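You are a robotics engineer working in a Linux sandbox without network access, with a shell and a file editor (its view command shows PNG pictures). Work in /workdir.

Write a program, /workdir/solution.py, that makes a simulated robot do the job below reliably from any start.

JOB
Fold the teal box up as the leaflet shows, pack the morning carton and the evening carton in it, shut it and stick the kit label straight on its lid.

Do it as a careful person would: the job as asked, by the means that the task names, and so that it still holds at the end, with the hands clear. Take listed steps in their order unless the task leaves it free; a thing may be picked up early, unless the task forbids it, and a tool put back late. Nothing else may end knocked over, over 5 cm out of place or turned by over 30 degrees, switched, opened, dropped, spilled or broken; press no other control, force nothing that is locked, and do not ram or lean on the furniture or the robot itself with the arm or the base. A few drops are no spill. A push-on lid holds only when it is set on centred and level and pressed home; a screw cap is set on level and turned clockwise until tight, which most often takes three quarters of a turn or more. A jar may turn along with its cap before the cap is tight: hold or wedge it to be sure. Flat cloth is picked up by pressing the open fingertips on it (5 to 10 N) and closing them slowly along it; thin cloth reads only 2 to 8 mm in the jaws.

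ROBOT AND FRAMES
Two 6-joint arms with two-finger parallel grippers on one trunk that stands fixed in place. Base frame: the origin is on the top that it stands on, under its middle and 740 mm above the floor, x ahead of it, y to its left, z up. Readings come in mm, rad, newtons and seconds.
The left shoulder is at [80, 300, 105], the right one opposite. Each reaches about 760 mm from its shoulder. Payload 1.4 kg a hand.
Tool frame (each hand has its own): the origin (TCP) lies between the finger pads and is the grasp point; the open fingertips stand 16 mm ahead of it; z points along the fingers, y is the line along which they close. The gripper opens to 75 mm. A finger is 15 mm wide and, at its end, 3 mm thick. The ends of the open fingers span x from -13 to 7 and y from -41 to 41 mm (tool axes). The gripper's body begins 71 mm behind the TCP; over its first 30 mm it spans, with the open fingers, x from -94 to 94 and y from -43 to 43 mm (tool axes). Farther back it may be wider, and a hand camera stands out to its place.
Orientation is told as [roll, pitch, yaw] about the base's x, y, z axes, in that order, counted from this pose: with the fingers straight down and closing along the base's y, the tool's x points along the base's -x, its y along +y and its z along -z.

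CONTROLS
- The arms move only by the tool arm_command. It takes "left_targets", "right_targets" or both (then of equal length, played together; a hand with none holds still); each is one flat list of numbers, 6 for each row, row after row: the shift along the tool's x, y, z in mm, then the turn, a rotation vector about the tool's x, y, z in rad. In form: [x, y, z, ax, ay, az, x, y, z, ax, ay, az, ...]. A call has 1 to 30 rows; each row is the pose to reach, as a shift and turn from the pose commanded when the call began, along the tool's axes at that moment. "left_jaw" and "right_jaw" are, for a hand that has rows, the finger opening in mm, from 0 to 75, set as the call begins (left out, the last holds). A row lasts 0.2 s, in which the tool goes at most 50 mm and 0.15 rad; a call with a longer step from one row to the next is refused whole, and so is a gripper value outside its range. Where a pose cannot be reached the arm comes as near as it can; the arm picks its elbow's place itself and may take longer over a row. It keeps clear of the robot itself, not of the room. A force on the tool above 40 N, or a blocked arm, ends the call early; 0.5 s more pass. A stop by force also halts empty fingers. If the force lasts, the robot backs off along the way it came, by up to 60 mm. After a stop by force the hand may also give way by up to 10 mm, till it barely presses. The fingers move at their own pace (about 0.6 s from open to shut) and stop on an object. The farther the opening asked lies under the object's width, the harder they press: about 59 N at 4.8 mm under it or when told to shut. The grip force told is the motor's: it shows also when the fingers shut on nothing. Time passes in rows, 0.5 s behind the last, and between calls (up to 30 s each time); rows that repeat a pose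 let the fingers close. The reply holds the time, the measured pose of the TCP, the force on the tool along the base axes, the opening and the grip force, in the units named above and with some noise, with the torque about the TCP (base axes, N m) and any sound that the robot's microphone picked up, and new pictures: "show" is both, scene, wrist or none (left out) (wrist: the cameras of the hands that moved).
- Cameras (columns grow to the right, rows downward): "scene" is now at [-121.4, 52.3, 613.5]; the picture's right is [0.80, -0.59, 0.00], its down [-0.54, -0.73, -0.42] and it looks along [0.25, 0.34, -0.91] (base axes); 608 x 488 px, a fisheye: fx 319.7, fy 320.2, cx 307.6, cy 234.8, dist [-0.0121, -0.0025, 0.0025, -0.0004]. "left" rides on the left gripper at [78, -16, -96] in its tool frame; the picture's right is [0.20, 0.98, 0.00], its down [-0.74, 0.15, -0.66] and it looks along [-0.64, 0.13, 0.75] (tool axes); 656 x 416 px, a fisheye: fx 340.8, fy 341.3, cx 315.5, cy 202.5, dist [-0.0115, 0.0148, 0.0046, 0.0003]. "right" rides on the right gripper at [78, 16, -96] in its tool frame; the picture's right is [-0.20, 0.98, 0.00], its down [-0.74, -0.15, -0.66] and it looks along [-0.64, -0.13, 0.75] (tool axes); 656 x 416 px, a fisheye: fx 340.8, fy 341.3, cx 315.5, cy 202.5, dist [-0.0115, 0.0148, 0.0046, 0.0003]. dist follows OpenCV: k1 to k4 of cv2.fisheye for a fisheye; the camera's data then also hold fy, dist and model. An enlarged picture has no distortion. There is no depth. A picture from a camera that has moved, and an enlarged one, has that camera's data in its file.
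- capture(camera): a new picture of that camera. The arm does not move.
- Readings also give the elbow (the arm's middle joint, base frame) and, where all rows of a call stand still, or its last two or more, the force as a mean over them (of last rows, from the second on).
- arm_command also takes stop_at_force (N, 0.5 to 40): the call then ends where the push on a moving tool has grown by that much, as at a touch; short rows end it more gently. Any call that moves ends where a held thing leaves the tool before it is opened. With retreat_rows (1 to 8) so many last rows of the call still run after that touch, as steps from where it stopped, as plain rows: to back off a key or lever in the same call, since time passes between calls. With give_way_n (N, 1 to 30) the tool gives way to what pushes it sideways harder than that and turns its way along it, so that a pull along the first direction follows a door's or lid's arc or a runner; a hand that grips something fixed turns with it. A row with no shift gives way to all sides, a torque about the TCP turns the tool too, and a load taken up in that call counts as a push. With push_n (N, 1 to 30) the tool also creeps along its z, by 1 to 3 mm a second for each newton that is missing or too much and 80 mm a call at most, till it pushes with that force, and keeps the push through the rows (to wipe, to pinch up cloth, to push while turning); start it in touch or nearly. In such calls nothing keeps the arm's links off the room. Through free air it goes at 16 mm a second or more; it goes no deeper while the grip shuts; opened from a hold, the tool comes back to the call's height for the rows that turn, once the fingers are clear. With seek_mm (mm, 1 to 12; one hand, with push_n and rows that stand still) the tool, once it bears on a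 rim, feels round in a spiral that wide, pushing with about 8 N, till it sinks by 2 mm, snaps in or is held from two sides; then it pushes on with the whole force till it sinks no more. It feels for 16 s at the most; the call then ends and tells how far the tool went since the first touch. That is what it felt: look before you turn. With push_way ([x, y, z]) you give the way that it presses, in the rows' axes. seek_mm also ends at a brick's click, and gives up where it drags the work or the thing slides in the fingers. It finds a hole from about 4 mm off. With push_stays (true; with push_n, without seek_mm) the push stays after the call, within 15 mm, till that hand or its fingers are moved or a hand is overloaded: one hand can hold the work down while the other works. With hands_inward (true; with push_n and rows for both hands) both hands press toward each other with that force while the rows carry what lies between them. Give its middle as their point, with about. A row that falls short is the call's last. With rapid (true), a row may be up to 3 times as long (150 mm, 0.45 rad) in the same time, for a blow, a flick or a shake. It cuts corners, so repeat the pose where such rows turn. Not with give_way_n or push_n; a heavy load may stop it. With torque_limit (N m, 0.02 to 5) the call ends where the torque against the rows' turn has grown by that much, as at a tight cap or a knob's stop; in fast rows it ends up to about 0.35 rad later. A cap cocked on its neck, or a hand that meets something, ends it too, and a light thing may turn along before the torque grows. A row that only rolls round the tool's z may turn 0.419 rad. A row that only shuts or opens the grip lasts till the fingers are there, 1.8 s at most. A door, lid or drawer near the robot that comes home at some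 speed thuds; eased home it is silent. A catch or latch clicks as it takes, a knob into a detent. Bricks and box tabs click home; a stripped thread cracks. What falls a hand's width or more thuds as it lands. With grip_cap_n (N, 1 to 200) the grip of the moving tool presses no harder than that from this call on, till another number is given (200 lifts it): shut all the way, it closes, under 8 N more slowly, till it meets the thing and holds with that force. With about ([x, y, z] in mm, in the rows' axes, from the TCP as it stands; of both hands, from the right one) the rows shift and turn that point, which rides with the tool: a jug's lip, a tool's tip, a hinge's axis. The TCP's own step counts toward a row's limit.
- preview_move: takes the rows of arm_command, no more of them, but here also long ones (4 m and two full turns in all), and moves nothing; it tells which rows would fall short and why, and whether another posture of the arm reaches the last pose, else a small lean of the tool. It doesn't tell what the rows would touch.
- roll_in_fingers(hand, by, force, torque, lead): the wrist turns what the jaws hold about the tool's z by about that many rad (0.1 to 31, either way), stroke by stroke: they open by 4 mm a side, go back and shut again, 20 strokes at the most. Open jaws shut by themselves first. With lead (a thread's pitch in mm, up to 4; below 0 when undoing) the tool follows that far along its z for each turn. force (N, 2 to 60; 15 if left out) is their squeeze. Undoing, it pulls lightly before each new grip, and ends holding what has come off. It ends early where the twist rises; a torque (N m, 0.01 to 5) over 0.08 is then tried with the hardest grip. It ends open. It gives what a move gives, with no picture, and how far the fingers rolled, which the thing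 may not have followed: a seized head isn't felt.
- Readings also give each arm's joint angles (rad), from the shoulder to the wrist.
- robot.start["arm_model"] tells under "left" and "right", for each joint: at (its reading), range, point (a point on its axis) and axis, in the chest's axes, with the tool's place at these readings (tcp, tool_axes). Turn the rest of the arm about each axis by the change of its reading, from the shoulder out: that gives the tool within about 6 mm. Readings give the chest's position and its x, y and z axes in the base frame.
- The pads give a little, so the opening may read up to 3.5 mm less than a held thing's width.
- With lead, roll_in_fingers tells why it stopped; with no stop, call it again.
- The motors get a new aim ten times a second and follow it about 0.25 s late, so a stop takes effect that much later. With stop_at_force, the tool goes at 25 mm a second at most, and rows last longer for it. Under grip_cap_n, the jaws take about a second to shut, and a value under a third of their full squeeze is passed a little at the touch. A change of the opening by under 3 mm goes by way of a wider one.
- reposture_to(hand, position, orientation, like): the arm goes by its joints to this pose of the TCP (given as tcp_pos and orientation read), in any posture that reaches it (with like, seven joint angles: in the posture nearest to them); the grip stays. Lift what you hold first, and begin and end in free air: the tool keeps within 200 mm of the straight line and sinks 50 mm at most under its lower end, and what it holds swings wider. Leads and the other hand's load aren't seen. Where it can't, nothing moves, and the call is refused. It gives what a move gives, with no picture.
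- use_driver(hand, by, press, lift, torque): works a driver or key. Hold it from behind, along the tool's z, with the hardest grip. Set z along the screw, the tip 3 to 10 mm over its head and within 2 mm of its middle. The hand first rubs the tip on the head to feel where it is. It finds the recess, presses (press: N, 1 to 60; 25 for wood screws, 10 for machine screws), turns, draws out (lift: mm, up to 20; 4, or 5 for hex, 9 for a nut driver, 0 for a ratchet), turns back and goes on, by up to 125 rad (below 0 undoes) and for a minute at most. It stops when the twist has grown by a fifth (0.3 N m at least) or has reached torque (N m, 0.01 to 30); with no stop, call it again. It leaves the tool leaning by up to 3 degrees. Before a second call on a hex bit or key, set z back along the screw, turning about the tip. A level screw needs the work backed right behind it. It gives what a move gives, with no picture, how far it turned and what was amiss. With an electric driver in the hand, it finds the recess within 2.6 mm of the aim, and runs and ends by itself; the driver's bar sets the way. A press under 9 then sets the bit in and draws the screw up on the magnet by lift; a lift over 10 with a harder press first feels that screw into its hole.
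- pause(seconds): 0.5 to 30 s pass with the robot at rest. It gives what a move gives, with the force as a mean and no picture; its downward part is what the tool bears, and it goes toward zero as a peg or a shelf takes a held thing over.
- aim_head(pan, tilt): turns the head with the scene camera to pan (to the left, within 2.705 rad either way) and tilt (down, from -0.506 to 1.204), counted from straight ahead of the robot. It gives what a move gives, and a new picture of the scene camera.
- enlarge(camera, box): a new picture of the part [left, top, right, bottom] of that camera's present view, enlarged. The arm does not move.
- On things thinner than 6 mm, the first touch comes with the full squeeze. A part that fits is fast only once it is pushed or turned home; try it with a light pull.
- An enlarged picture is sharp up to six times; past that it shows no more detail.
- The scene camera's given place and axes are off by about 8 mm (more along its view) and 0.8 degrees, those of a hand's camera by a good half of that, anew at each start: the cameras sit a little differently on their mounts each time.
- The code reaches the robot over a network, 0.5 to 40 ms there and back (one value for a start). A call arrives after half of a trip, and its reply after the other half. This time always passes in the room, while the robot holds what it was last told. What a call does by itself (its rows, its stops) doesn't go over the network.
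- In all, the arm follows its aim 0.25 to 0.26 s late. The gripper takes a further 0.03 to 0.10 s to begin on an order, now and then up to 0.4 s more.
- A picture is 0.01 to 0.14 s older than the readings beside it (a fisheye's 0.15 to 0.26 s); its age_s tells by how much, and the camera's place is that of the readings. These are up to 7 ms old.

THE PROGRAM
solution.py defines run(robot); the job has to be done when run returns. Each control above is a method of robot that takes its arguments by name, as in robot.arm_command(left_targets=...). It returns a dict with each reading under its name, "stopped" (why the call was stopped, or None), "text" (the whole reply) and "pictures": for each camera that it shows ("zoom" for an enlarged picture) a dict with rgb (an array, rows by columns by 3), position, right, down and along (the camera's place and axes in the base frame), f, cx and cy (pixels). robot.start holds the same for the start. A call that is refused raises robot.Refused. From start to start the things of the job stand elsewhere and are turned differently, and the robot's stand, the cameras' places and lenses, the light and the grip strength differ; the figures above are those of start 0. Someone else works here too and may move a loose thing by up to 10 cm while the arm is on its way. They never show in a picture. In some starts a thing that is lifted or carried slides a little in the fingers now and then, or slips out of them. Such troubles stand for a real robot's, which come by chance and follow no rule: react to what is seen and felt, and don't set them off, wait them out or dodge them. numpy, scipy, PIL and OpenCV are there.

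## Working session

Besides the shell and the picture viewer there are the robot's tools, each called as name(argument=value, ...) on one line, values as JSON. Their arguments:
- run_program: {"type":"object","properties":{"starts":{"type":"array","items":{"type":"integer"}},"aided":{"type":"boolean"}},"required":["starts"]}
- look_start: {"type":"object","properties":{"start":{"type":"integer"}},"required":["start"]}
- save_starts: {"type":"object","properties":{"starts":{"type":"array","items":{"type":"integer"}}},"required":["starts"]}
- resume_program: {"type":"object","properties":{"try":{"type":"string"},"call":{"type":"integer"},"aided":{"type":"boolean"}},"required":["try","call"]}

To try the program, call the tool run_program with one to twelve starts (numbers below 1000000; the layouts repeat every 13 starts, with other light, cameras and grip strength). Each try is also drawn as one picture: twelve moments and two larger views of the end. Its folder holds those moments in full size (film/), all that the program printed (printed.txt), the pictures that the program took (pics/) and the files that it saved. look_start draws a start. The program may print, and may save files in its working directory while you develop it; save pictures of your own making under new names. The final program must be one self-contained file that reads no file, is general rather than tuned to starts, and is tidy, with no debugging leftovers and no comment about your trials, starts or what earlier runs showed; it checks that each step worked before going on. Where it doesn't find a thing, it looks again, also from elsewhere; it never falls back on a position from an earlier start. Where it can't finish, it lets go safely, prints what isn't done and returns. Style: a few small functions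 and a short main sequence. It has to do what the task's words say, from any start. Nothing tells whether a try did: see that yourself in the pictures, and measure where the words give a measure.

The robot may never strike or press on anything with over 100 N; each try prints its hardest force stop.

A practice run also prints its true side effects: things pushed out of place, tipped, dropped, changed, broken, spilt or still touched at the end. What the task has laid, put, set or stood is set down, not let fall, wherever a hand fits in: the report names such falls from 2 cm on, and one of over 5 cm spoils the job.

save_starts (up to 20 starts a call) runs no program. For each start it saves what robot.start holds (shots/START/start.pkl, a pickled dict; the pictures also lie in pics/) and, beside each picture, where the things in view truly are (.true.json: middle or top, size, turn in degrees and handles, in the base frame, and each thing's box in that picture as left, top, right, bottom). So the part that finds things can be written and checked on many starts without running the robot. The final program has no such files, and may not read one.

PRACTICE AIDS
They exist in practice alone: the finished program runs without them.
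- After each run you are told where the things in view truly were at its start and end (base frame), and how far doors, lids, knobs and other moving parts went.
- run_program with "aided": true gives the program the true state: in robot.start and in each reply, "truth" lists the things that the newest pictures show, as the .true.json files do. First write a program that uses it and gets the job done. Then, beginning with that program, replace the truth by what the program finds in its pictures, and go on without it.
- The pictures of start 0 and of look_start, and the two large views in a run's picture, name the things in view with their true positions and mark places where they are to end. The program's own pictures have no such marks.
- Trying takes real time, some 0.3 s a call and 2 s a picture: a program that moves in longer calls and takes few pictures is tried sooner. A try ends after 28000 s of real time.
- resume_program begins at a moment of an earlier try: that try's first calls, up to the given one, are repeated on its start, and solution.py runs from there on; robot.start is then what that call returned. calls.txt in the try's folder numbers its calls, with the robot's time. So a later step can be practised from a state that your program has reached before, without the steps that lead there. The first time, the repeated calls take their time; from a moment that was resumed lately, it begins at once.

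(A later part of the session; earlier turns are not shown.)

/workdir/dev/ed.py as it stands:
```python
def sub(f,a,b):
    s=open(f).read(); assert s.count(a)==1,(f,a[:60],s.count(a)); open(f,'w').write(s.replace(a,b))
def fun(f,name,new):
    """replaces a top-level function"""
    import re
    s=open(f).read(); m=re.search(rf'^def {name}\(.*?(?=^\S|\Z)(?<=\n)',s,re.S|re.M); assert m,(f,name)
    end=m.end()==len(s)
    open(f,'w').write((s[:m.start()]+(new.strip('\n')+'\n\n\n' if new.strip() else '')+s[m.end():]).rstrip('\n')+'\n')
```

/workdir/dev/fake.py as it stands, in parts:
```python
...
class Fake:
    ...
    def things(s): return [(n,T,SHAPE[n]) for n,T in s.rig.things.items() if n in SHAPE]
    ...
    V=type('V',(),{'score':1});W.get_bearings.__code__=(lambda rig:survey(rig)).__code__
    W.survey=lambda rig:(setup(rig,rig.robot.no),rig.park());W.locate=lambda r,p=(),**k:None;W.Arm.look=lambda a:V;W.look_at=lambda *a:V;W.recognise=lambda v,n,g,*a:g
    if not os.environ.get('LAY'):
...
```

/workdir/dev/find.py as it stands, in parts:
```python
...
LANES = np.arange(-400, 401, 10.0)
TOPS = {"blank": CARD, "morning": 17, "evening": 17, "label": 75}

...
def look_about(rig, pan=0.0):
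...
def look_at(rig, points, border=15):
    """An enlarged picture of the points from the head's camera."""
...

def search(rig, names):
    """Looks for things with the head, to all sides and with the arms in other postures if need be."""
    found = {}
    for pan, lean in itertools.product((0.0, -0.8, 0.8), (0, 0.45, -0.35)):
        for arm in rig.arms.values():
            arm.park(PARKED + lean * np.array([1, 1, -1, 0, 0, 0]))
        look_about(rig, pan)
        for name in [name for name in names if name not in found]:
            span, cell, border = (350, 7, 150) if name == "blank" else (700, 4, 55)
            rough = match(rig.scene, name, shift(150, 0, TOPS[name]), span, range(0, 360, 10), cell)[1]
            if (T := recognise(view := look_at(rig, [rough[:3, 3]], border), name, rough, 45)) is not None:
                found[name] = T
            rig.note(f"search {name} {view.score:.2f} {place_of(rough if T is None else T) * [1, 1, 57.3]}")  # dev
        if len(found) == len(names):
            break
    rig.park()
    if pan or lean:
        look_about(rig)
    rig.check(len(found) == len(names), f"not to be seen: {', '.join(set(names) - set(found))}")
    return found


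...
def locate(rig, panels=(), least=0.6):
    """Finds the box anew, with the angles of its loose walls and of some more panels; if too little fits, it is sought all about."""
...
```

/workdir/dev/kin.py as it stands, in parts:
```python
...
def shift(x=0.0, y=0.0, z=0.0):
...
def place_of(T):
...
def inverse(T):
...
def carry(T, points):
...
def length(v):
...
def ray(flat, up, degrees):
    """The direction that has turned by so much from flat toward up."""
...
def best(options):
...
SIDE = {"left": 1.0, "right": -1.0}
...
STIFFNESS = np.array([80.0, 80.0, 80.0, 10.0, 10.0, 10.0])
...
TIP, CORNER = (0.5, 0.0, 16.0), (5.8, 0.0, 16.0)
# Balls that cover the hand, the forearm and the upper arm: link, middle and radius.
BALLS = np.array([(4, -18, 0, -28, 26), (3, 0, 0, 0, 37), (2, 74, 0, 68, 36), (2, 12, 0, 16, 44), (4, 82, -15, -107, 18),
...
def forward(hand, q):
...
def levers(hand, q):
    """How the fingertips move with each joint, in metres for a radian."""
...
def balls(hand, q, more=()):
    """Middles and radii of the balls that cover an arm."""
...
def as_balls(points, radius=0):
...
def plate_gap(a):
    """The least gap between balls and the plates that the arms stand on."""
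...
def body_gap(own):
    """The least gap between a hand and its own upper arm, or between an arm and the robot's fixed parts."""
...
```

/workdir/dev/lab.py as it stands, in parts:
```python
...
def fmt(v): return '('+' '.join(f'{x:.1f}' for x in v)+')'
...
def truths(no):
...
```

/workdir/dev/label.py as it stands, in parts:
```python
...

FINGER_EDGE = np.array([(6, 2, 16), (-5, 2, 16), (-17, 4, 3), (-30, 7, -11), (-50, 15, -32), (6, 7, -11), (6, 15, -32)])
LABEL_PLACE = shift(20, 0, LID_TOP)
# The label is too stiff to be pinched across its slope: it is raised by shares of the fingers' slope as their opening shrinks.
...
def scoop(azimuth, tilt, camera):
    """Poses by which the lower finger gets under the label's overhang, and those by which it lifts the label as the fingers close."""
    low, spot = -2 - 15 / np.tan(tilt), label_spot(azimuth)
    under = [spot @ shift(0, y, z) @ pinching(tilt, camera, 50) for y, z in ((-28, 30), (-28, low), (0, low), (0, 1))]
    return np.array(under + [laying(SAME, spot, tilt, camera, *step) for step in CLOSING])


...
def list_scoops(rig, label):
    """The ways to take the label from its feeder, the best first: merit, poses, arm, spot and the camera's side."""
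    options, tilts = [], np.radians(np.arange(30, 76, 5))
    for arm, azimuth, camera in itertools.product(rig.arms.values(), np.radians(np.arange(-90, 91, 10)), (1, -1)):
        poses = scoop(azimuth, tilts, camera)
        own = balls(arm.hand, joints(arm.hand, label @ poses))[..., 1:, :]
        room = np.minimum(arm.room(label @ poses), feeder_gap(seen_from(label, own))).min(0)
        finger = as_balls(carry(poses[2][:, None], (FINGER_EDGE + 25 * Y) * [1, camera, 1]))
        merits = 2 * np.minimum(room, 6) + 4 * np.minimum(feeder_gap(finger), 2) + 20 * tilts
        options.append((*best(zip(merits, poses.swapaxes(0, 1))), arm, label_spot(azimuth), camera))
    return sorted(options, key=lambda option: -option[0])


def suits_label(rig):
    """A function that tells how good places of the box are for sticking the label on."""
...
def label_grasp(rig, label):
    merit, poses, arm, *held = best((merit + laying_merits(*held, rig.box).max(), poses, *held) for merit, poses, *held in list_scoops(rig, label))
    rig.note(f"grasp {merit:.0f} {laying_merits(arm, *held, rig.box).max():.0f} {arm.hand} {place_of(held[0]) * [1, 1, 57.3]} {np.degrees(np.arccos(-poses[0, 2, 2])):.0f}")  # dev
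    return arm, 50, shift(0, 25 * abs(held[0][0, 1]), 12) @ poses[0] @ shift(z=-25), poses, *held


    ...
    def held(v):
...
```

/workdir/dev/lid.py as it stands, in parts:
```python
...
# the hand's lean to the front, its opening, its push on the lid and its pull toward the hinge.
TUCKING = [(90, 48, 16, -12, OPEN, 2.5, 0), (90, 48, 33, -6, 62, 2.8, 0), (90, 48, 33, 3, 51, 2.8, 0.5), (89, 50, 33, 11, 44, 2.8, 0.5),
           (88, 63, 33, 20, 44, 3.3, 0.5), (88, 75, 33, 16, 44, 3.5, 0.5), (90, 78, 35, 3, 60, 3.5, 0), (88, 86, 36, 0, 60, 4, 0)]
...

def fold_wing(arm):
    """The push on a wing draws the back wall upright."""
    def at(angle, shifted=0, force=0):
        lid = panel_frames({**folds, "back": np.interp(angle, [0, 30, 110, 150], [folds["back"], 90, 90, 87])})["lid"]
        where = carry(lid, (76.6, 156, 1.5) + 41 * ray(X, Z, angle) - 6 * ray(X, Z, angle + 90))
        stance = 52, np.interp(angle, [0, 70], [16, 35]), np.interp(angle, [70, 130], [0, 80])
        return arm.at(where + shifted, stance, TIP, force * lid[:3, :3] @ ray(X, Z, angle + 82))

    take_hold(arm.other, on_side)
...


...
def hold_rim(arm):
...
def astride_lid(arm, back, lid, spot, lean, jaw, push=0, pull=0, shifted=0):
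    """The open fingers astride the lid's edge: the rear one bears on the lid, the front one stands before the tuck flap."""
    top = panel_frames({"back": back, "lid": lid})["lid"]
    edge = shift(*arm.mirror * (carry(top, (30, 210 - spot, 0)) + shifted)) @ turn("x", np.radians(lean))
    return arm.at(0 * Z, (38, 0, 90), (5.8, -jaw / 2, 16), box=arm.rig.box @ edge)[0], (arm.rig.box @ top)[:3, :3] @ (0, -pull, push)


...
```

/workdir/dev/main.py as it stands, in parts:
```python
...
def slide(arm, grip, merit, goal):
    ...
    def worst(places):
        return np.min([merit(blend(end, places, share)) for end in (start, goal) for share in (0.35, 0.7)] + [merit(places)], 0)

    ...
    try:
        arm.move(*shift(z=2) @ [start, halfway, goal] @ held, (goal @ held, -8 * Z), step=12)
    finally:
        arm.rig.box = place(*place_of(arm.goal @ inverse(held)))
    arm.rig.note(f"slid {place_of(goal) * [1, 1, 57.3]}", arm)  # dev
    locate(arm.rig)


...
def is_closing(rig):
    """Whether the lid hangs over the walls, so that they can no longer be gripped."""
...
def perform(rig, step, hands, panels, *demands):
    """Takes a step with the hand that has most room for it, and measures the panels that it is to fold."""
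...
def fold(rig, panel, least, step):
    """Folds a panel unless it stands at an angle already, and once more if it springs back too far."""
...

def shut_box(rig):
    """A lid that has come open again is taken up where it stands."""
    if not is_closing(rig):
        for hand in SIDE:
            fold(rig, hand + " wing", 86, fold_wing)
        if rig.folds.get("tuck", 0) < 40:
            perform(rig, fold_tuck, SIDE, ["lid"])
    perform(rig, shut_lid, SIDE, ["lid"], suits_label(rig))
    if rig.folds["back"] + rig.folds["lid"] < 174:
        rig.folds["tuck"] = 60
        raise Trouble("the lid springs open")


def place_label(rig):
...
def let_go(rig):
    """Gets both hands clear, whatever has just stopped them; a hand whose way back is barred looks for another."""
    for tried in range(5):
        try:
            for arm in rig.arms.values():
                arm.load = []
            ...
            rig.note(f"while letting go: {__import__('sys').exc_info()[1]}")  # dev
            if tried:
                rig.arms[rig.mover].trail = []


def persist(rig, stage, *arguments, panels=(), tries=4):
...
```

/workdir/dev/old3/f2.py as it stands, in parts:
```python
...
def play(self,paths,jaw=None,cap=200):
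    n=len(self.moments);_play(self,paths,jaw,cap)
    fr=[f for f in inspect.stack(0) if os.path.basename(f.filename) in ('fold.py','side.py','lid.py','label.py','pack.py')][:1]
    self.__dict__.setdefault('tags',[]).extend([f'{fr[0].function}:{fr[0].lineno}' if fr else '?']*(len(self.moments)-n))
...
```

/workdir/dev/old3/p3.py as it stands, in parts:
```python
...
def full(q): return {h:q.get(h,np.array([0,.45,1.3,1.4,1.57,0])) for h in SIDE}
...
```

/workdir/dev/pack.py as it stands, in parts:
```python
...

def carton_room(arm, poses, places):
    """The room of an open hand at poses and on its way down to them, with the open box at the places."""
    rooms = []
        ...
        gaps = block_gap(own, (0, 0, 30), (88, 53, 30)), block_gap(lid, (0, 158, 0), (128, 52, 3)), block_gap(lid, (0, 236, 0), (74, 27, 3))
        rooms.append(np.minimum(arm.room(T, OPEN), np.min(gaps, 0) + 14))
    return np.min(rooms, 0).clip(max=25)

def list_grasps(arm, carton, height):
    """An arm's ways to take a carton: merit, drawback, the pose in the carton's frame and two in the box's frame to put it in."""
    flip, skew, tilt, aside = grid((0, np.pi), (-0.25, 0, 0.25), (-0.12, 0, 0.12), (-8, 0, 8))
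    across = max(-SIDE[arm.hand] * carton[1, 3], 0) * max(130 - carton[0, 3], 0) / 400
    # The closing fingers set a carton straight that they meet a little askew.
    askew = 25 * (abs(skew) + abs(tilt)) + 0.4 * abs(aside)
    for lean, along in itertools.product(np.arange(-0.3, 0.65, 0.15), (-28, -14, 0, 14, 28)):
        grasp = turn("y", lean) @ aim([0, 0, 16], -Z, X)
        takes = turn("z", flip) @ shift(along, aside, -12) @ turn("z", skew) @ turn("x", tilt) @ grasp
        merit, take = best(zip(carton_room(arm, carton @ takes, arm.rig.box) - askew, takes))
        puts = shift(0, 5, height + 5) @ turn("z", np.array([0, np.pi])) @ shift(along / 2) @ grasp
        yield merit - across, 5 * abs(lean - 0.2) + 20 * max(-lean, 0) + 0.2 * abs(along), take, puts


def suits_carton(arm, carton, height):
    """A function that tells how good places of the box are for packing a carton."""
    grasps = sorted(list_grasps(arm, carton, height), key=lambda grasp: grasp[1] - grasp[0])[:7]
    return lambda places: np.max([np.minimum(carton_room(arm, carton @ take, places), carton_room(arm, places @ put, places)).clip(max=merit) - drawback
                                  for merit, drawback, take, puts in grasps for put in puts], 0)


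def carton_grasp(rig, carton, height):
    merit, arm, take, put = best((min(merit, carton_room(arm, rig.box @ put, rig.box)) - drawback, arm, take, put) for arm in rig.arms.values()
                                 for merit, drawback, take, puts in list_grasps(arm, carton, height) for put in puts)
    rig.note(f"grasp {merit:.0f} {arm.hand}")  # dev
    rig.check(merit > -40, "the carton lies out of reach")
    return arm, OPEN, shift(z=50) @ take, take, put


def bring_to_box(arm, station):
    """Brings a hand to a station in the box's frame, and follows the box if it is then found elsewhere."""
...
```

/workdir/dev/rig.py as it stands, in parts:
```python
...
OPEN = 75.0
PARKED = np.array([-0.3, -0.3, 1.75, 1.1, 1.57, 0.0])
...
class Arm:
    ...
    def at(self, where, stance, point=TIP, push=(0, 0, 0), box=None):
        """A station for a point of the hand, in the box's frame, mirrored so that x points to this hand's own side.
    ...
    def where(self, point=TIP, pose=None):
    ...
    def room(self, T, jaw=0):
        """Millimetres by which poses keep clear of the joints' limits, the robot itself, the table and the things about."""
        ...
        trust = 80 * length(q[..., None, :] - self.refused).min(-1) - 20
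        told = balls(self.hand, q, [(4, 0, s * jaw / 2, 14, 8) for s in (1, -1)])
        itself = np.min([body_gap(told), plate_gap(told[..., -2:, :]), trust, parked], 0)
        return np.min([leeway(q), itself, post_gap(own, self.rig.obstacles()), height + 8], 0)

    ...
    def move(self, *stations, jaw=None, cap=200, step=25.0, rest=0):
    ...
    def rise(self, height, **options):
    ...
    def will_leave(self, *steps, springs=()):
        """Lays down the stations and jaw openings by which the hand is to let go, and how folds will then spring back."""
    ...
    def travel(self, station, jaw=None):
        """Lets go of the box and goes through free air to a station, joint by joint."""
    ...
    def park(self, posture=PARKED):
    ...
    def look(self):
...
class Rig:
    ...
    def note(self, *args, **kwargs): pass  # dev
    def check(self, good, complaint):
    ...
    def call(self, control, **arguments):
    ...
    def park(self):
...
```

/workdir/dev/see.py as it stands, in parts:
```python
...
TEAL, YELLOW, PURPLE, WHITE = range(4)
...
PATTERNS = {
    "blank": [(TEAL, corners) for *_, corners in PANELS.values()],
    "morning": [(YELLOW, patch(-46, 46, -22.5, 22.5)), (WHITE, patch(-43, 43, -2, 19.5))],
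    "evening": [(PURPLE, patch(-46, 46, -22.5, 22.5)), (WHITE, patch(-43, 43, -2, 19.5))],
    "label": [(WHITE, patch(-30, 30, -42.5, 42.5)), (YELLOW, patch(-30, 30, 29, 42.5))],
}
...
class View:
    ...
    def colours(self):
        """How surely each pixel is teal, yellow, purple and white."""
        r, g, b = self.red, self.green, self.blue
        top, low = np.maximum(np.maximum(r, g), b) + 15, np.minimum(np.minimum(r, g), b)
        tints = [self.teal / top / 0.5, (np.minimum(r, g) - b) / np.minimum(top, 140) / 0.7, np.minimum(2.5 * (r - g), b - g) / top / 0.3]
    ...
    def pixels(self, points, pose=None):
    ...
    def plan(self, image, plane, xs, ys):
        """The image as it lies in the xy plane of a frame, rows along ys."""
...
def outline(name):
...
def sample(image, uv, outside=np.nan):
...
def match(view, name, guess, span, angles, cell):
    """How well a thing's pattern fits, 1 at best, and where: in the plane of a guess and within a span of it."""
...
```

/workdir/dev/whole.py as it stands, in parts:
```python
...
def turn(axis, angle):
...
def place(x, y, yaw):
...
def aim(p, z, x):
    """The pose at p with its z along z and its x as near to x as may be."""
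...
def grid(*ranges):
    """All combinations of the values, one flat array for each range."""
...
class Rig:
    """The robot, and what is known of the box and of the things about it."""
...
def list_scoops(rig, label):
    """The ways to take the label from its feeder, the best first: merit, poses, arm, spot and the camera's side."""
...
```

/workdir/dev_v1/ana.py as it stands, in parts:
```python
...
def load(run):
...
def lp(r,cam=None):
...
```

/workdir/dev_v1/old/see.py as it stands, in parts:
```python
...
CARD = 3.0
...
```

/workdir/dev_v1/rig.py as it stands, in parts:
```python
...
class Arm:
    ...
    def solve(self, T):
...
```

View /workdir/pics/m.png

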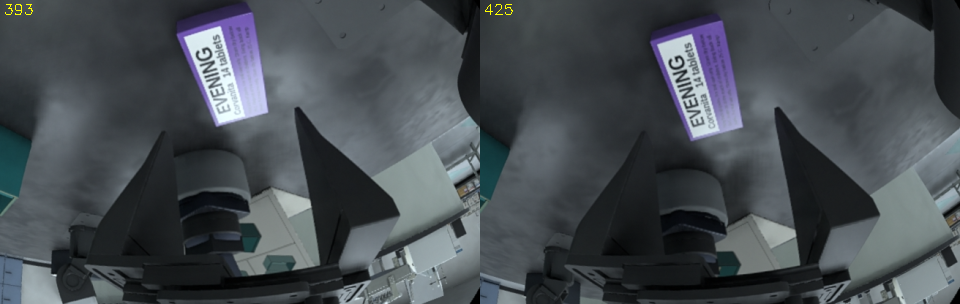

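```bash
cd /workdir/dev; cat > s_.py <<'E'
from ana import *
import whole
L=load('78_52');im=lp(L[393])['rgb'].astype(np.float32);b=cv2.GaussianBlur(im,(0,0),2)
for p in [(320,30),(330,60),(340,90),(345,120),(350,145),(300,100),(390,140),(200,100),(500,100),(100,180)]: print(p,b[p[1],p[0]].round())
E
python3 s_.py; sed -n 1,40p ana.py | cut -c1-200
```

```text
(320, 30) [116.  92. 181.]
(330, 60) [119. 106. 171.]
(340, 90) [158. 155. 208.]
(345, 120) [189. 193. 233.]
(350, 145) [197. 203. 239.]
(300, 100) [206. 221. 227.]
(390, 140) [110. 118. 125.]
(200, 100) [52. 56. 61.]
(500, 100) [62. 67. 72.]
(100, 180) [ 97. 105. 111.]
import sys,glob,pickle,json,numpy as np,cv2
sys.path.insert(0,'/workdir/dev')
from PIL import Image
from kin import *
from rig0 import project
from mont import mont
def rundir(run):
    a=str(run).split("_"); return sorted(glob.glob(f"/workdir/runs/{int(a[0]):03d}_"+(f"start{a[1]}" if len(a)>1 else "*")))[0]
def load(run):
    out={}
    with open(rundir(run)+'/log.pkl','rb') as f:
        while True:
            try: n,name,kw,r,t=pickle.load(f)
            except EOFError: break
            r['name']=name;r['kw']=kw;r['t']=t;out[n]=r
    return out
def pic(run,n,cam=None):
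    f=sorted(glob.glob(f'{rundir(run)}/pics/{n:03d}_{cam or "*"}.png'))[0]
    p=json.load(open(f[:-3]+'json'));p={k:(np.array(v) if isinstance(v,list) else v) for k,v in p.items()};p['rgb']=np.array(Image.open(f).convert('RGB'));return p
def tool(r,h): return rpy_pose(r[h+'_tcp_pos'],r[h+'_orientation'])
def ortho(p,T,xr,yr,s=3,grid=10):
    xs=np.arange(xr[0],xr[1],1/s);ys=np.arange(yr[1],yr[0],-1/s)
    X,Y=np.meshgrid(xs,ys);uv=project(p,carry(T,np.stack([X,Y,0*X],-1))).astype(np.float32)
    im=cv2.remap(p['rgb'],uv[...,0],uv[...,1],cv2.INTER_CUBIC)
    if grid:
        o=im.copy()
        for x in range(int(np.ceil(xr[0]/grid))*grid,xr[1],grid):
            u=int((x-xr[0])*s);cv2.line(o,(u,0),(u,len(ys)),(255,0,0) if x%(5*grid)==0 else (255,255,0),1)
        for y in range(int(np.ceil(yr[0]/grid))*grid,yr[1],grid):
            v=int((yr[1]-y)*s);cv2.line(o,(0,v),(len(xs),v),(255,0,0) if y%(5*grid)==0 else (255,255,0),1)
        im=cv2.addWeighted(im,.75,o,.25,0)
        for x in range(int(np.ceil(xr[0]/grid/5))*grid*5,xr[1],grid*5): cv2.putText(im,str(x),(int((x-xr[0])*s)+2,12),0,.4,(255,0,255))
        for y in range(int(np.ceil(yr[0]/grid/5))*grid*5,yr[1],grid*5): cv2.putText(im,str(y),(2,int((yr[1]-y)*s)-2),0,.4,(255,0,255))
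    return im

def lp(r,cam=None):
    c=cam or list(r['pictures'])[0]; p=dict(r['pictures'][c]); p['rgb']=cv2.imdecode(p['png'],1); return p
def truebox(r):
    t=[x for x in r['truth'] if x['name']=='teal box'][0]
    return shift(*t['centre'][:2],0)@turn('z',np.radians(t['yaw']))
```

```bash
cd /workdir/dev; for d in ../runs/078_start*; do n=$(grep -n "rim held" $d/out.txt | head -1 | cut -d: -f1); [ -n "$n" ] && echo $d $(head -$n $d/out.txt | grep "=== call" | tail -1) $(head -$n $d/out.txt | grep ">> shut_lid\|better" | tail -2| tr '\n' ' '); done; ls -dlt --time-style=+%H:%M ../runs/07[0-5]* | awk '{print $6,$7}' | head -20
```

```text
../runs/078_start51 === call 650 t=1639 real=2616 shut_box [650] >> shut_lid left -13 [650] better right 14 [247.9 64.4 -81.9]
../runs/078_start52 === call 507 t=1204 real=1917 shut_box [507] >> shut_lid right -39 [507] better right 12 [ 283.2 74.8 -123.7]
../runs/078_start53 === call 499 t=1261 real=2135 shut_box [499] >> shut_lid left 7 [499] better left 15 [ 246.4 -90.3 -105. ]
../runs/078_start54 === call 546 t=1357 real=2236 shut_box [515] better left 14 [261.4 -78.8 -93.7] [546] >> shut_lid left 15
../runs/078_start57 === call 502 t=1206 real=2092 shut_box [502] >> shut_lid left -3 [502] better right 15 [ 259.9 -129. -96.7]
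../runs/078_start58 === call 521 t=1249 real=2044 shut_box [521] >> shut_lid right -65 [521] better right 13 [333. 85.1 -93.4]
../runs/078_start59 === call 604 t=1491 real=2456 shut_box [582] better left 11 [ 248.2 -116.2 -102.4] [604] >> shut_lid right 11
../runs/078_start62 === call 440 t=1073 real=1869 shut_box [440] >> shut_lid left -6 [440] better left 15 [ 274.8 -104.2 -54.7]
03:34 ../runs/075_start5
03:27 ../runs/075_start1
03:25 ../runs/075_start3
03:25 ../runs/075_start12
03:24 ../runs/075_start11
03:23 ../runs/075_start7
03:22 ../runs/075_start6
03:22 ../runs/075_start0
03:21 ../runs/075_start10
03:20 ../runs/075_start2
03:11 ../runs/075_start9
03:04 ../runs/075_start4
02:24 ../runs/074_start7
02:17 ../runs/074_start10
02:17 ../runs/074_start4
02:15 ../runs/074_start3
02:12 ../runs/074_start0
02:08 ../runs/074_start11
02:04 ../runs/074_start12
02:04 ../runs/074_start5
```

```bash
cd /workdir/dev; for r in 075_start1 076_start37 078_start51; do echo $r; grep -m14 "\] lid \|rim held" ../runs/$r*/out.txt | cut -c1-190; done
```

```text
075_start1
../runs/075_start1/out.txt:[507] rim held r:(80.7 -12.4 65.5) e(-3.7 -2.8 1.8) F(0.5 -0.1 -12.1) w0.1  box[246,-83,2]-94/0 B88 F83 lW94 rW94 tuck55
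../runs/075_start10/out.txt:[436] rim held l:(81.0 -13.2 69.8) e(-3.4 -3.7 6.0) F(0.4 -0.1 -11.8) w0.0  box[263,-143,2]-110/0 B90 F83 lI94 lT85 lW95 rW92 tuck56
076_start37
[499] rim held r:(83.1 -12.2 65.4) e(-1.3 -2.7 1.7) F(1.4 0.4 -6.8) w0.1  box[348,135,2]-124/0 B91 F84 rW92 tuck53
[523] rim held r:(84.4 -10.8 65.0) e(0.1 -1.3 1.3) F(0.1 0.3 -7.8) w0.1  box[361,123,2]-134/0 B84 F84 lW89 lid48 rW92 tuck54
[544] rim held r:(84.3 -11.8 65.4) e(-0.0 -2.2 1.7) F(-1.6 0.1 -10.0) w0.1  box[372,111,2]-143/0 B84 F84 lW89 lid50 rW92 tuck54
078_start51
[668] rim held l:(81.8 -13.0 65.3) e(-2.6 -3.4 1.6) F(-0.9 0.2 -13.2) w0.0  box[257,70,2]-81/0 B89 F84 lW96 rW97 tuck56
[671] lid [16 16 -4 75] r:(34.0 32.9 138.9) e(4.0 2.9 -2.2) F(-0.0 -2.0 0.1) w74.8  box[255,68,2]-82/0 F84 lW96 lid10 rW97 tuck56
[672] lid [32 16 -8 75] r:(35.0 17.8 134.7) e(5.0 9.2 2.6) F(-1.0 -2.8 -1.4) w74.8  box[253,67,2]-84/0 F84 lW96 lid19 rW97 tuck56
[673] lid [ 48  16 -12  75] r:(32.5 -3.5 120.2) e(2.5 6.0 2.8) F(-0.6 -2.4 -1.9) w74.8  box[252,67,2]-84/0 F84 lW96 lid38 rW97 tuck56
[674] lid [48 33 -6 62] r:(31.8 -7.3 103.3) e(1.8 -10.3 -2.8) F(-0.2 -0.4 -2.1) w61.7  box[252,67,2]-84/0 lW96 lid49 rW97 tuck65
[675] lid [48 33  3 51] r:(32.2 -16.0 98.6) e(2.2 -19.1 -7.5) F(-0.0 1.0 -2.3) w51.0  box[252,67,2]-84/0 lW96 lid56 rW97 tuck69
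[676] lid [50 33 11 44] r:(33.2 -21.8 93.3) e(3.2 -25.1 -12.0) F(-0.3 2.1 -2.4) w43.8  box[252,67,2]-84/0 F84 lW96 lid63 rW97 tuck73
[677] lid [63 33 20 44] r:(32.7 -26.7 78.8) e(2.7 -22.8 -15.2) F(-0.2 2.3 -2.7) w43.8  box[252,67,2]-84/0 F84 lW96 lid74 rW97 tuck72
[678] lid [75 33 16 44] r:(33.4 -27.8 72.3) e(3.4 -18.2 -9.0) F(-0.5 2.1 -3.6) w44.5  box[252,67,2]-84/0 F84 lW96 lid80 rW97 tuck60
[679] lid [78 35  3 60] r:(33.4 -18.0 69.2) e(3.4 -6.8 -6.2) F(-0.2 -0.0 -2.8) w59.9  box[252,67,2]-84/0 F84 lW96 lid82 rW97 tuck52
[680] lid [86 36  0 60] r:(33.4 -18.1 67.8) e(3.4 -8.7 -0.8) F(-0.7 0.7 -3.7) w60.3  box[252,67,2]-84/0 F84 lW96 lid83 rW97 tuck45
[681] lid [95 36  0 60] r:(32.3 -20.5 65.1) e(2.3 -11.6 5.4) F(-2.6 2.1 -11.3) w59.9  box[252,67,2]-84/0 F84 lW96 lid86 rW97 tuck24
```

```bash
cd /workdir/dev; n=$(grep -n "slide" ../runs/078_start60/out.txt | head -1 | cut -d: -f1); sed -n "$((n-5)),$((n+6))p" ../runs/078_start60/out.txt | cut -c1-330; grep -n "def take_hold" -A32 fold.py; grep -n "def on_front\b" -A22 fold.py; grep -n "^def blend" -A6 *.py | head -8
```

```text
[353] >> raise_side left -44  
[353] better left 9 [ 176.  -130.8 -136.8]  
[357] located q0.93 B(278.7 -229.8 -89.5) err(0.7 0.4 -0.2) B68/68 F57/57 
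[362] gripped r:(50.7 -51.7 37.0) e(-2.3 -0.7 5.0) F(0.1 0.3 -11.2) w2.6  box[275,-234,2]-90/0 B68 F90 lBE86 lFE84 rBE87
[363] located q0.99 B(277.6 -228.8 -89.5) err(0.7 0.3 -0.2) B69/68 
TROUBLE a pose was out of reach ['make_room', 'move_box', 'slide', 'move']
[364] then l:(530.0 -132.6 212.9) e(0.0 0.0 0.0) F(-0.0 0.0 0.0) w0.0 r:(49.2 -50.6 37.6) e(0.0 0.0 0.0) F(0.0 0.0 0.0) w2.6  box[262,-167,2]-112/0 B69 F89 lBE86 lFE84 rBE87 <364:right hand out of reach, approached as far as the arm can: row 13 (row 13: the arm would meet the robot's body>
[365] while letting go: a pose was out of reach   <365:right hand out of reach, approached as far as the arm can: row 5 (row 5: the arm would meet the robot's body; >
[366] while letting go: a pose was out of reach   <366:right hand out of reach, approached as far as the arm can: row 2 (row 2: the arm would meet the robot's body; >
[369] poor fit 0.00   <368:heard: thud, thud>
[371] located q0.00 B(391.1 -330.1 174.1) err(41.1 112.3 -88.6) B110/69 F110/57 lO110/0 lT25/-0 lI0/-0 
TROUBLE the box does not look as it should []
168:def take_hold(arm, grip):
169-    if arm.grip is not grip:
170-        arm.rig.park()
171-        locate(arm.rig)
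172-        if grip is on_side:
173-            grip_side(arm)
174-        else:
175-            grip_front(arm, grip)
176-        locate(arm.rig)
177-
178-
179-def fold_flap(arm, name, at, force, top):
180-    """Pushes an ear or a wing well past its place, to which it then springs back."""
181-    start = arm.rig.folds.get(name, 0)
182-    arm.travel(at(start - 24, 35 * X + 25 * Z), jaw=1)
183-    arm.move(at(start - 24, 25 * X), at(start - 24), step=14)
184-    follow(arm, lambda angle, lag: at(angle, lag, force), np.linspace(start, top, 12), 3, 8)
185-    arm.rig.call("pause", seconds=5)
186-    arm.rig.folds[name] = 88
187-    arm.leave(*[at(angle) for angle in (130, 110, 90, 70)], at(70, 30 * X + 28 * Z))
188-
189-
190-def fold_ear(arm, wall):
191-    """The push on a back ear raises the back wall for a while."""
192-    def at(angle, shifted=0, force=0):
193-        stance, slope = (21, 0, 90), rest
194-        if wall == "back":
195-            *stance, slope = (np.interp(angle, *course) for course in (([90, 140], [53, 42]), ([0, 50], [15, 33]), ([65, 125], [0, 80]),
196-                                                                       ([0, 20, 70, 130], [rest, 88, 86, 74])))
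197-        way = ray(X, -s * Y, angle + 90)
198-        where = carry(hinged((0, s * 51.5, 1.5), "x", s * (slope - 90)), (85, s * 51.5, 34) + 34 * ray(X, -s * Y, angle) - 8 * way)
199-        return arm.at(where + shifted, stance, TIP, force * way)
200-
124:def on_front(arm, slope=91, force=0, lifted=0, above=0, along=53, lean=17):
125-    box = shift(z=lifted) @ arm.rig.box @ hinged((0, -51.5, 1.5), "x", 90 - slope)
126-    return arm.at((along, -51.5, 32 + above), (lean, 0, 90), CORNER, -force * Z, box)
127-
128-
129-def on_front_end(arm, *angle_and_force, **options):
130-    """A grip on the front wall that leaves the other hand room for the ears."""
131-    return on_front(arm, *angle_and_force, **options, along=62, lean=22 if arm.rig.folds.get(arm.hand + " outer", 0) > 25 else 33)
132-
133-
134-def on_side(arm, slope=90, force=0, lifted=0):
135-    along = -5 if arm.rig.folds.get(arm.other.hand + " inner", 0) > 75 else 12
136-    return arm.at((85, along, 26 + lifted), (0, 50, 0), TIP, -force * Z)
137-
138-
139-def grip_front(arm, grip=on_front):
140-    """Takes the leaning front wall between the upright fingers, which sets it upright, and presses it onto the table."""
141-    def astride_front(slope, above=0):
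142-        return shift(*arm.rig.box[:3, 1] * (3 - 45 * np.cos(np.radians(slope)))) @ grip(arm, 85, above=above - 2)[0], 0 * Z
143-
144-    slope = arm.rig.folds.get("front", 54)
145-    arm.travel(astride_front(slope, 50), jaw=50)
146-    arm.move(astride_front(slope), step=14)
final.py:41:def blend(A, B, share):
final.py-42-    return A @ place(*(share * place_of(inverse(A) @ B)).T)
final.py-43-
final.py-44-
final.py-45-def hinged(point, axis, degrees):
final.py-46-    return shift(*point) @ turn(axis, np.radians(degrees)) @ shift(*np.negative(point))
final.py-47-
--
```

```bash
cd /workdir/dev; cp -r /workdir/dev /workdir/dev_v2 2>/dev/null; cat > e_.py <<'E'
from ed import *
# pictures
sub('see.py','''        """How surely each pixel is teal, yellow, purple and white."""
        r, g, b = self.red, self.green, self.blue
''','''        """How surely each pixel is teal, yellow, purple and white; the grey ones tell the camera's colour cast."""
        rgb = np.dstack([self.red, self.green, self.blue])
        cast = rgb[np.ptp(rgb, axis=2) < 0.22 * rgb.max(2)].sum(0, float) + 1
        r, g, b = cv2.split(rgb * np.float32(cast.mean() / cast))
''')
sub('find.py','TOPS = {"blank": CARD, "morning": 17, "evening": 17, "label": 75}','TOPS = {"blank": CARD, "label": 75, "morning": 17, "evening": 17}')
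fun('find.py','recognise','''
def likeness(view, name, guess, span, turns=range(0, 360, 10)):
    """How plainly a thing is seen, 1 at best, and the pose of its top face in the plane of a guess and within a span of it."""
    cell = 7 if name == "blank" else 3
    score, T = match(view, name, match(view, name, guess, span, turns, cell)[1], 2 * cell, range(-7, 8), cell / 3)
    steps, drawn = np.arange(-270.0, 270), np.full((540, 540), 255, np.uint8)
    for colour, corners in PATTERNS[name]:
        cv2.fillConvexPoly(drawn, np.int32(corners) + 270, colour)
    seen = view.plan(view.colours, T, steps, steps)
    shown = min(seen[drawn == colour, colour].mean() for colour in dict(PATTERNS[name]))
    view.score = score + round(shown, 1) * 100  # dev
    return (score, T) if score > 0.22 and shown > 0.28 else (0, None)


def recognise(*arguments):
    return likeness(*arguments)[1]


def spy(rig, name, label):
    """Looks for a thing all over the head's picture, except at the label, which has the colours of a carton."""
    if label is not None and name != "label":
        cv2.fillConvexPoly(rig.scene.colours, np.int32(rig.scene.pixels(carry(label, 1.5 * outline("label")[:4]))), (0, 0, 0, 0))
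    span, cell, border = (350, 7, 150) if name == "blank" else (700, 4, 55)
    rough = match(rig.scene, name, shift(150, 0, TOPS[name]), span, range(0, 360, 10), cell)[1]
    return likeness(look_at(rig, [rough[:3, 3]], border), name, rough, 45)
''')
fun('find.py','search','''
def search(rig, names):
    """Looks for things with the head, to all sides and with the arms in other postures until they are seen plainly enough."""
    found = dict.fromkeys(names, (0, None))
    for tried, (pan, lean) in enumerate(itertools.product((0.0, -0.8, 0.8), (0, 0.45, -0.35))):
        for arm in rig.arms.values():
            arm.park(PARKED + lean * np.array([1, 1, -1, 0, 0, 0]))
        look_about(rig, pan)
        for name in [name for name in names if found[name][0] < 0.45]:
            found[name] = best([found[name], spy(rig, name, found["label"][1] if "label" in found else rig.things.get("label"))])
            rig.note(f"search {name} {found[name][0]:.2f} {None if found[name][1] is None else place_of(found[name][1]) * [1, 1, 57.3]}")  # dev
        if min(score for score, _ in found.values()) > 0.45 - 0.035 * tried:
            break
    rig.park()
    if tried:
        look_about(rig)
    missing = [name for name in names if found[name][1] is None]
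    rig.check(not missing, f"not to be seen: {', '.join(missing)}")
    return {name: T for name, (_, T) in found.items()}
''')
# fingers and the plates
sub('label.py','FINGER_EDGE = np.array([(6, 2, 16), (-5, 2, 16), (-17, 4, 3), (-30, 7, -11), (-50, 15, -32), (6, 7, -11), (6, 15, -32)])\n','')
sub('kin.py','# Balls that cover the hand,','''# Points on a finger's outer face, with y counted from its inner face.
FINGER_EDGE = np.array([(6, 2, 16), (-5, 2, 16), (-17, 4, 3), (-30, 7, -11), (-50, 15, -32), (6, 7, -11), (6, 15, -32), (6, 26, -58)])
# Balls that cover the hand,''')
sub('rig.py','''        told = balls(self.hand, q, [(4, 0, s * jaw / 2, 14, 8) for s in (1, -1)])
        itself = np.min([body_gap(told), plate_gap(told[..., -2:, :]), trust, parked], 0)
''','''        fingers = np.vstack([(FINGER_EDGE + jaw / 2 * Y) * [1, s, 1] for s in (1, -1)])
        fingers = as_balls(carry(forward(self.hand, q)[..., None, :, :], fingers), 7)
        itself = np.min([body_gap(balls(self.hand, q)), plate_gap(fingers), trust, parked], 0)
''')
# lid
s=open('lid.py').read()
a=s.index('TUCKING =');b=s.index('\n\ndef fold_wing')
s=s[:a]+'''HALF_SHUT = (90, 48, 17, -14, OPEN, 3.3, 0)
TUCKING = [(90, 48, 17, -14, 56, 2.8, 0), (90, 48, 18, -8, 42, 2.4, 0.3), (90, 50, 27, 2, 42, 1.4, 2.7), (90, 53, 37, 5, 42, 1, 4.6),
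           (90, 59, 37, 10, 42, 1, 4.4), (90, 65, 37, 16, 42, 1, 4.3), (90, 72, 37, 22, 42, 1, 4.3)]
PRESSING = [(90, 74, 37, 22, 42, 3.2, 1.5), (90, 75, 38, 16, 52, 3, 1), (90, 76, 40, 10, 62, 3, 0.5), (88, 86, 38, 0, 62, 4, 0),
            (87, 95, 38, 0, 62, 9, 0)]
'''+s[b:]
open('lid.py','w').write(s)
sub('lid.py','(30, 210 - spot, 0)','(12, 210 - spot, 0)')
fun('lid.py','shut_lid','''
def lead_lid(arm, states, extra=0 * Z, gain=0.8):
    """Goes through states of the lid; where the soft arm falls short of one, it adds to its force. Gives the force so added."""
    across = arm.rig.box[:3, 1:3]
    for state in states:
        pose, push = astride_lid(arm, *state)
        for _ in range(3):
            arm.move((pose, push + extra), jaw=None if state[4] == arm.jaw else state[4], step=4)
            arm.will_leave(*[(arm.at(where, (38, 0, 90)), OPEN) for where in (arm.where() + 12 * Z, (90, -20, 190))])
            arm.rig.note(f"lid {np.round(state).astype(int)[1:5]} x{extra @ across}", arm, point=(5.8, -arm.jaw / 2, 16))  # dev
            arms, miss = levers(arm.hand, arm.q) @ across, gain * (carry(pose, TIP) - carry(arm.pose, TIP)) @ across
            extra = across @ np.clip(extra @ across + np.linalg.solve(1e3 * arms.T @ (arms / STIFFNESS[:, None]), miss), -3, 3)
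            if length(miss) < 3:
                break
    return extra


def shut_lid(arm):
    """The rear finger leads the lid down, while the front one bends the tuck flap in behind the front wall."""
    hold_rim(arm.other)
    rig, lid = arm.rig, min(arm.rig.folds.get("lid", 0), 85)
    start = (rig.folds["back"], lid, 16, 0, OPEN, 1, 0)
    arm.travel(astride_lid(arm, *start[:5], shifted=(30, 14, 45)), jaw=OPEN)
    arm.move(astride_lid(arm, *start[:5], shifted=(0, 14, lid / 8)), astride_lid(arm, *start), step=10)
    if lid < 70:
        extra = lead_lid(arm, np.linspace(start, HALF_SHUT, 4)[1:])
        rig.folds.update(back=HALF_SHUT[0], lid=HALF_SHUT[1])
        locate(rig, ["lid"], least=0.4)
        lead_lid(arm, TUCKING, extra)
        rig.check(arm.where((5.8, arm.jaw / 2, 16))[1] > -52, "the tuck flap has missed the box")
    lead_lid(arm, PRESSING[3 * (lid >= 70):], gain=0)
    rig.call("pause", seconds=8)
    arm.rise(40)
    rig.folds.update(lid=90, tuck=90)


def is_shut(rig):
    """Measures the lid with a hand's camera from the side, since the head looks along a lid that stands ajar."""
    def beside(arm):
        return arm.at((150, -10, 115), (38, 0, 90))[0]

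    rig.park()
    arm = max(rig.arms.values(), key=lambda arm: arm.room(beside(arm)))
    arm.travel(beside(arm), jaw=OPEN)
    view, angles = arm.look(), np.arange(0, 76, 3)
    probes = [(74 * arm.side, 51.5, 60) + 80 * ray(Z, -Y, angle) for angle in angles] * np.array([-1, 1, 1])
    teal = sample(view.colours[..., TEAL], view.pixels(carry(rig.box, probes)), 0) > 0.5
    rig.note(f"lid probes {teal * 1}", arm)  # dev
    rig.folds.update({"lid": angles[teal.argmax()], "tuck": 55} if teal[-3:].all() else {"lid": 181 - rig.folds["back"], "tuck": 90})
    arm.park()
    return not teal[-3:].all()
''')
fun('main.py','shut_box','''
def shut_box(rig):
    """A lid that has come open again is taken up where it stands."""
    if not is_closing(rig):
        for hand in SIDE:
            fold(rig, hand + " wing", 86, fold_wing)
        if rig.folds.get("tuck", 0) < 40:
            perform(rig, fold_tuck, SIDE, ["lid"])
    elif is_shut(rig):
        return
    perform(rig, shut_lid, SIDE, [], suits_label(rig))
    rig.check(is_shut(rig), "the lid springs open")
''')
sub('main.py','for share in (0.35, 0.7)]','for share in (0.2, 0.4, 0.6, 0.8)]')
sub('main.py','''step=12)
    finally:''','''step=12)
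    except Trouble:
        arm.move(start @ held, step=12)
        raise
    finally:''')
sub('main.py','''            if tried:
                rig.arms[rig.mover].trail = []
''','''            if tried:
                arm = rig.arms[rig.mover]
                arm.trail = [(inverse(rig.box) @ shift(20 * tried, 0, 70) @ arm.goal, arm.jaw)] * (tried < 3)
''')
sub('main.py','for tried in range(5):\n        try:\n            for arm','for tried in range(6):\n        try:\n            for arm')
# label
sub('label.py','''    """Poses by which the lower finger gets under the label's overhang, and those by which it lifts the label as the fingers close."""''',
 '''    """A pose to look at the label from, four to get a finger under its overhang, and those that lift it as the fingers close."""''')
sub('label.py','''    return np.array(under + [''','''    before = shift(0, 25 * abs(np.sin(azimuth)), 12) @ under[0] @ shift(z=-25)
    return np.array([before, *under] + [''')
sub('label.py','carry(poses[2][:, None], (FINGER_EDGE + 25 * Y)','carry(poses[3][:, None], (FINGER_EDGE[:-1] + 25 * Y)')
sub('label.py','2 * np.minimum(room, 6) +','np.minimum(room, 6) + np.minimum(room, 13) +')
sub('label.py','return arm, 50, shift(0, 25 * abs(held[0][0, 1]), 12) @ poses[0] @ shift(z=-25), poses, *held','return arm, 50, poses[0], poses[1:], *held')
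sub('fake.py','W.recognise=lambda v,n,g,*a:g','W.recognise=lambda v,n,g,*a:g;W.fit_held_label=lambda f,v,r:inverse(f)@r;W.is_shut=lambda r:True')
E
python3 e_.py && python3 build.py; cat m_.py; cat g_.py; cat fk.sh
```

```text
from lab import *
class R: pass
for no in range(13):
    s=pickle.load(open(f'/workdir/shots/{no}/start.pkl','rb'));R.start=s
    rig=Rig(R);rig.box,th=truths(no)
    o=list_scoops(rig,th['label'])
    print(no,[(round(m),a.hand[0],round(place_of(sp)[2]*57.3),round(np.degrees(np.arccos(-p[0,2,2]))),c) for m,p,a,sp,c in o[:4]])
    rig.box=place(300,150*np.sign(th['label'][1,3]),-1.57);rig.folds={'back':90};o=[]
    for n in ('morning','evening'):
        c=th.pop(n);rig.things=th
        m,d,t,h=best((m-d,d,t,a.hand) for a in rig.arms.values() for m,d,t,p in list_grasps(a,c,3));o.append(f'{n} {h} {m:.0f} {d:.0f} {fmt(carry(t,TIP))}')
    print('   ',*o)
from ana import *
import re
np.set_printoptions(precision=2,suppress=True,linewidth=200)
for s in sys.argv[2:]:
    L=load(sys.argv[1]+'_'+s)
    for n,r in L.items():
        t=[l for l in r.get('text','').split('\n') if 'out of reach' in l or 'would meet' in l]
        if t:
            h='left' if t[0].startswith('left') else 'right'
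            q=joints(h,tool(r,h));b=balls(h,q);o='left' if h=='right' else 'right'
            print(s,n,h,q,tool(r,h)[:3,3].round(),'body',round(body_gap(b)),'lee',round(leeway(q)),'other',round(gap(b,balls(o,joints(o,tool(r,o))))),re.sub(r'(\d+, )+','..',t[0])[50:260])
#!/bin/sh
cd /workdir/dev; python3 build.py; export OMP_NUM_THREADS=1
python3 fake.py $1 $3 > /tmp/a.txt 2>&1 & python3 fake.py $2 $3 > /tmp/b.txt 2>&1; wait; cat /tmp/a.txt /tmp/b.txt | cut -c1-170
for n in $(echo $1,$2 | tr , ' '); do echo -n "$n: "; grep -E '>>|better|goal|grasp|tight|presser' /tmp/fake_start$n/out.txt | awk '{if($2==">>"){if(p!="")printf "%s; ",p; n=$3; p=($5<6)?n" "$4" "$5:""} else if($2=="better"){p=($4<6)?n" "$3" "$4:""} else if($2=="tight") printf "tight%s@%s; ",$4,$1; else if($3<8||($2=="grasp"&&NF>5&&($3<42||$4<3))) printf "%s %s %s; ",$2,$3,$4} END{print p}'; done
```

```bash
cd /workdir/dev; cat > e_.py <<'E'
from ed import *
sub('pack.py','def carton_room(arm, poses, places):','def carton_room(arm, poses, places, jaw=54):')
sub('pack.py','arm.room(T, OPEN)','arm.room(T, jaw)')
fun('pack.py','list_grasps','''
def list_grasps(arm, carton, height):
    """An arm's ways to take a carton: merit, drawback, opening, the pose in the carton's frame and two in the box's to put it in."""
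    flip, skew, tilt, aside = grid((0, np.pi), (-0.25, 0, 0.25), (-1, 0, 1), (-1, 0, 1))
    across = max(-SIDE[arm.hand] * carton[1, 3], 0) * max(130 - carton[0, 3], 0) / 400

    def options(grasp, along):
        """The closing fingers set a carton straight that they meet a little askew."""
        for jaw, tilted, shifted, depth in ((OPEN, 0.12 * tilt, 8 * aside, 12), (58, 0.24 * tilt, aside, 9.5)):
            takes = turn("z", flip) @ shift(along, shifted, -depth) @ turn("z", skew) @ turn("x", tilted) @ grasp
            room = carton_room(arm, carton @ takes, arm.rig.box, jaw)
            merits = room + np.minimum(room - 3, 0) - 25 * (abs(skew) + abs(tilted)) - 0.4 * abs(shifted) - (OPEN - jaw) / 5
            yield merits.max(), jaw, takes[merits.argmax()]

    for lean, along in itertools.product(np.arange(-0.3, 0.65, 0.15), (-28, -14, 0, 14, 28)):
        grasp = turn("y", lean) @ aim([0, 0, 16], -Z, X)
        merit, jaw, take = best(options(grasp, along))
        puts = shift(0, 5, height + 5) @ turn("z", np.array([0, np.pi])) @ shift(along / 2) @ grasp
        yield merit - across, 5 * abs(lean - 0.2) + 20 * max(-lean, 0) + 0.2 * abs(along), jaw, take, puts
''')
sub('pack.py','for merit, drawback, take, puts in grasps for put in puts], 0)','for merit, drawback, _, take, puts in grasps for put in puts], 0)')
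fun('pack.py','carton_grasp','''
def carton_grasp(rig, carton, height):
    merit, arm, jaw, take, put = best((min(merit, carton_room(arm, rig.box @ put, rig.box)) - drawback, arm, jaw, take, put)
                                      for arm in rig.arms.values()
                                      for merit, drawback, jaw, take, puts in list_grasps(arm, carton, height) for put in puts)
    rig.note(f"grasp {merit:.0f} {arm.hand} {jaw}")  # dev
    rig.check(merit > -60, "the carton lies out of reach")
    return arm, jaw, shift(z=50) @ take, take, put
''')
E
python3 e_.py; python3 build.py; cat > m_.py <<'E'
from lab import *
class R: pass
for no in range(13):
    s=pickle.load(open(f'/workdir/shots/{no}/start.pkl','rb'));R.start=s
    rig=Rig(R);rig.box,th=truths(no)
    o=list_scoops(rig,th['label'])
    print(no,[(round(m),round(a.room(th['label']@p).min()),a.hand[0],round(place_of(sp)[2]*57.3),round(np.degrees(np.arccos(-p[0,2,2]))),c) for m,p,a,sp,c in o[:3]])
    rig.box=place(300,150*np.sign(th['label'][1,3]),-1.57);rig.folds={'back':90};o=[]
    for n in ('morning','evening'):
        c=th.pop(n);rig.things=th;t0=time.time()
        m,d,j,t,a=best((m-d,d,j,t,a) for a in rig.arms.values() for m,d,j,t,p in list_grasps(a,c,3));o.append(f'{n[0]} {a.hand[0]} {m:.0f} room {carton_room(a,c@t,rig.box,j):.0f} j{j:.0f} {fmt(carry(t,TIP))} tilt {t[2,1]:.2f} skew {t[0,1]:.2f} |')
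    print('   ',*o,round(time.time()-t0,1))
E
python3 m_.py
```

```text
0 [(46, 13, 'l', -40, 55, -1), (44, 13, 'l', -50, 50, -1), (43, 11, 'l', -30, 50, -1)]
    m r 25 room 25 j75 (-0.5 0.0 -12.1) tilt 0.00 skew 0.00 | e r 15 room 25 j58 (0.5 1.0 -9.6) tilt 0.24 skew 0.00 | 0.8
1 [(53, 65, 'r', -90, 75, -1), (53, 68, 'r', -80, 75, -1), (53, 67, 'r', -70, 75, -1)]
    m r 25 room 25 j75 (0.5 0.0 -12.1) tilt 0.00 skew 0.00 | e r 24 room 25 j75 (0.5 0.0 -12.0) tilt 0.00 skew 0.00 | 0.8
2 [(53, 62, 'r', -90, 75, -1), (53, 43, 'r', -80, 75, -1), (50, 15, 'r', -70, 65, -1)]
    m r 21 room 25 j75 (13.5 -0.0 -12.0) tilt 0.00 skew 0.00 | e r 25 room 25 j75 (0.5 0.0 -12.1) tilt 0.00 skew 0.00 | 0.7
3 [(40, 13, 'l', -70, 40, -1), (40, 12, 'l', -90, 40, -1), (39, 14, 'l', -80, 35, -1)]
    m r 25 room 25 j75 (0.5 0.0 -12.1) tilt 0.00 skew 0.00 | e r 0 room 10 j58 (0.5 1.0 -9.6) tilt 0.24 skew 0.00 | 0.8
4 [(46, 14, 'r', -10, 55, -1), (44, 18, 'r', 0, 50, -1), (44, 12, 'r', -20, 50, -1)]
    m l -8 room 4 j75 (13.5 -0.1 -12.1) tilt -0.12 skew -0.25 | e l 25 room 25 j75 (-0.5 0.0 -12.1) tilt 0.00 skew 0.00 | 0.8
5 [(44, 13, 'l', -80, 50, -1), (43, 17, 'l', -90, 45, -1), (41, 16, 'l', -70, 40, -1)]
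    m l 23 room 25 j75 (0.4 0.0 -12.3) tilt 0.00 skew 0.00 | e r -0 room 7 j75 (0.5 -0.1 -12.1) tilt 0.00 skew -0.25 | 0.8
6 [(43, 14, 'r', 10, 45, -1), (41, 12, 'r', 20, 45, -1), (41, 17, 'r', -40, 40, 1)]
    m l 25 room 25 j75 (-0.5 0.0 -12.1) tilt 0.00 skew 0.00 | e l -14 room 7 j75 (-27.5 0.1 -11.9) tilt 0.00 skew 0.25 | 0.8
7 [(48, 17, 'l', -90, 60, -1), (43, 17, 'l', -80, 45, -1), (37, 13, 'l', -70, 30, -1)]
    m r 20 room 25 j75 (0.5 0.0 -11.9) tilt 0.00 skew 0.00 | e r 15 room 25 j58 (0.5 0.0 -9.5) tilt -0.24 skew 0.00 | 0.8
8 [(53, 65, 'r', -90, 75, -1), (53, 68, 'r', -80, 75, -1), (53, 70, 'r', -70, 75, -1)]
    m r -15 room 4 j75 (-27.5 -7.9 -12.1) tilt -0.12 skew 0.25 | e r 25 room 25 j75 (0.5 0.0 -12.1) tilt 0.00 skew 0.00 | 0.8
9 [(53, 65, 'r', -90, 75, -1), (53, 68, 'r', -80, 75, -1), (53, 70, 'r', -70, 75, -1)]
    m r 11 room 22 j58 (-0.5 1.0 -9.5) tilt -0.24 skew 0.00 | e r 25 room 25 j75 (-0.5 0.0 -12.1) tilt 0.00 skew 0.00 | 0.8
10 [(18, 0, 'l', 90, 30, 1), (-11, -14, 'l', 80, 30, 1), (-38, -28, 'l', 70, 30, 1)]
    m r 25 room 25 j75 (0.5 0.0 -12.1) tilt 0.00 skew 0.00 | e r 25 room 25 j75 (0.5 0.0 -12.1) tilt 0.00 skew 0.00 | 0.8
11 [(43, 14, 'r', -10, 45, -1), (41, 14, 'r', -50, 40, -1), (41, 24, 'r', -40, 40, -1)]
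    m l -1 room 9 j75 (-0.5 -0.1 -12.0) tilt -0.12 skew -0.25 | e l 25 room 25 j75 (0.5 0.0 -12.1) tilt 0.00 skew 0.00 | 0.8
12 [(43, 12, 'l', -90, 50, -1), (37, 15, 'l', -80, 30, -1), (18, 0, 'l', -70, 30, -1)]
    m r 25 room 25 j75 (0.5 0.0 -12.1) tilt 0.00 skew 0.00 | e r 12 room 25 j75 (27.5 8.0 -12.0) tilt -0.12 skew 0.00 | 0.8
```

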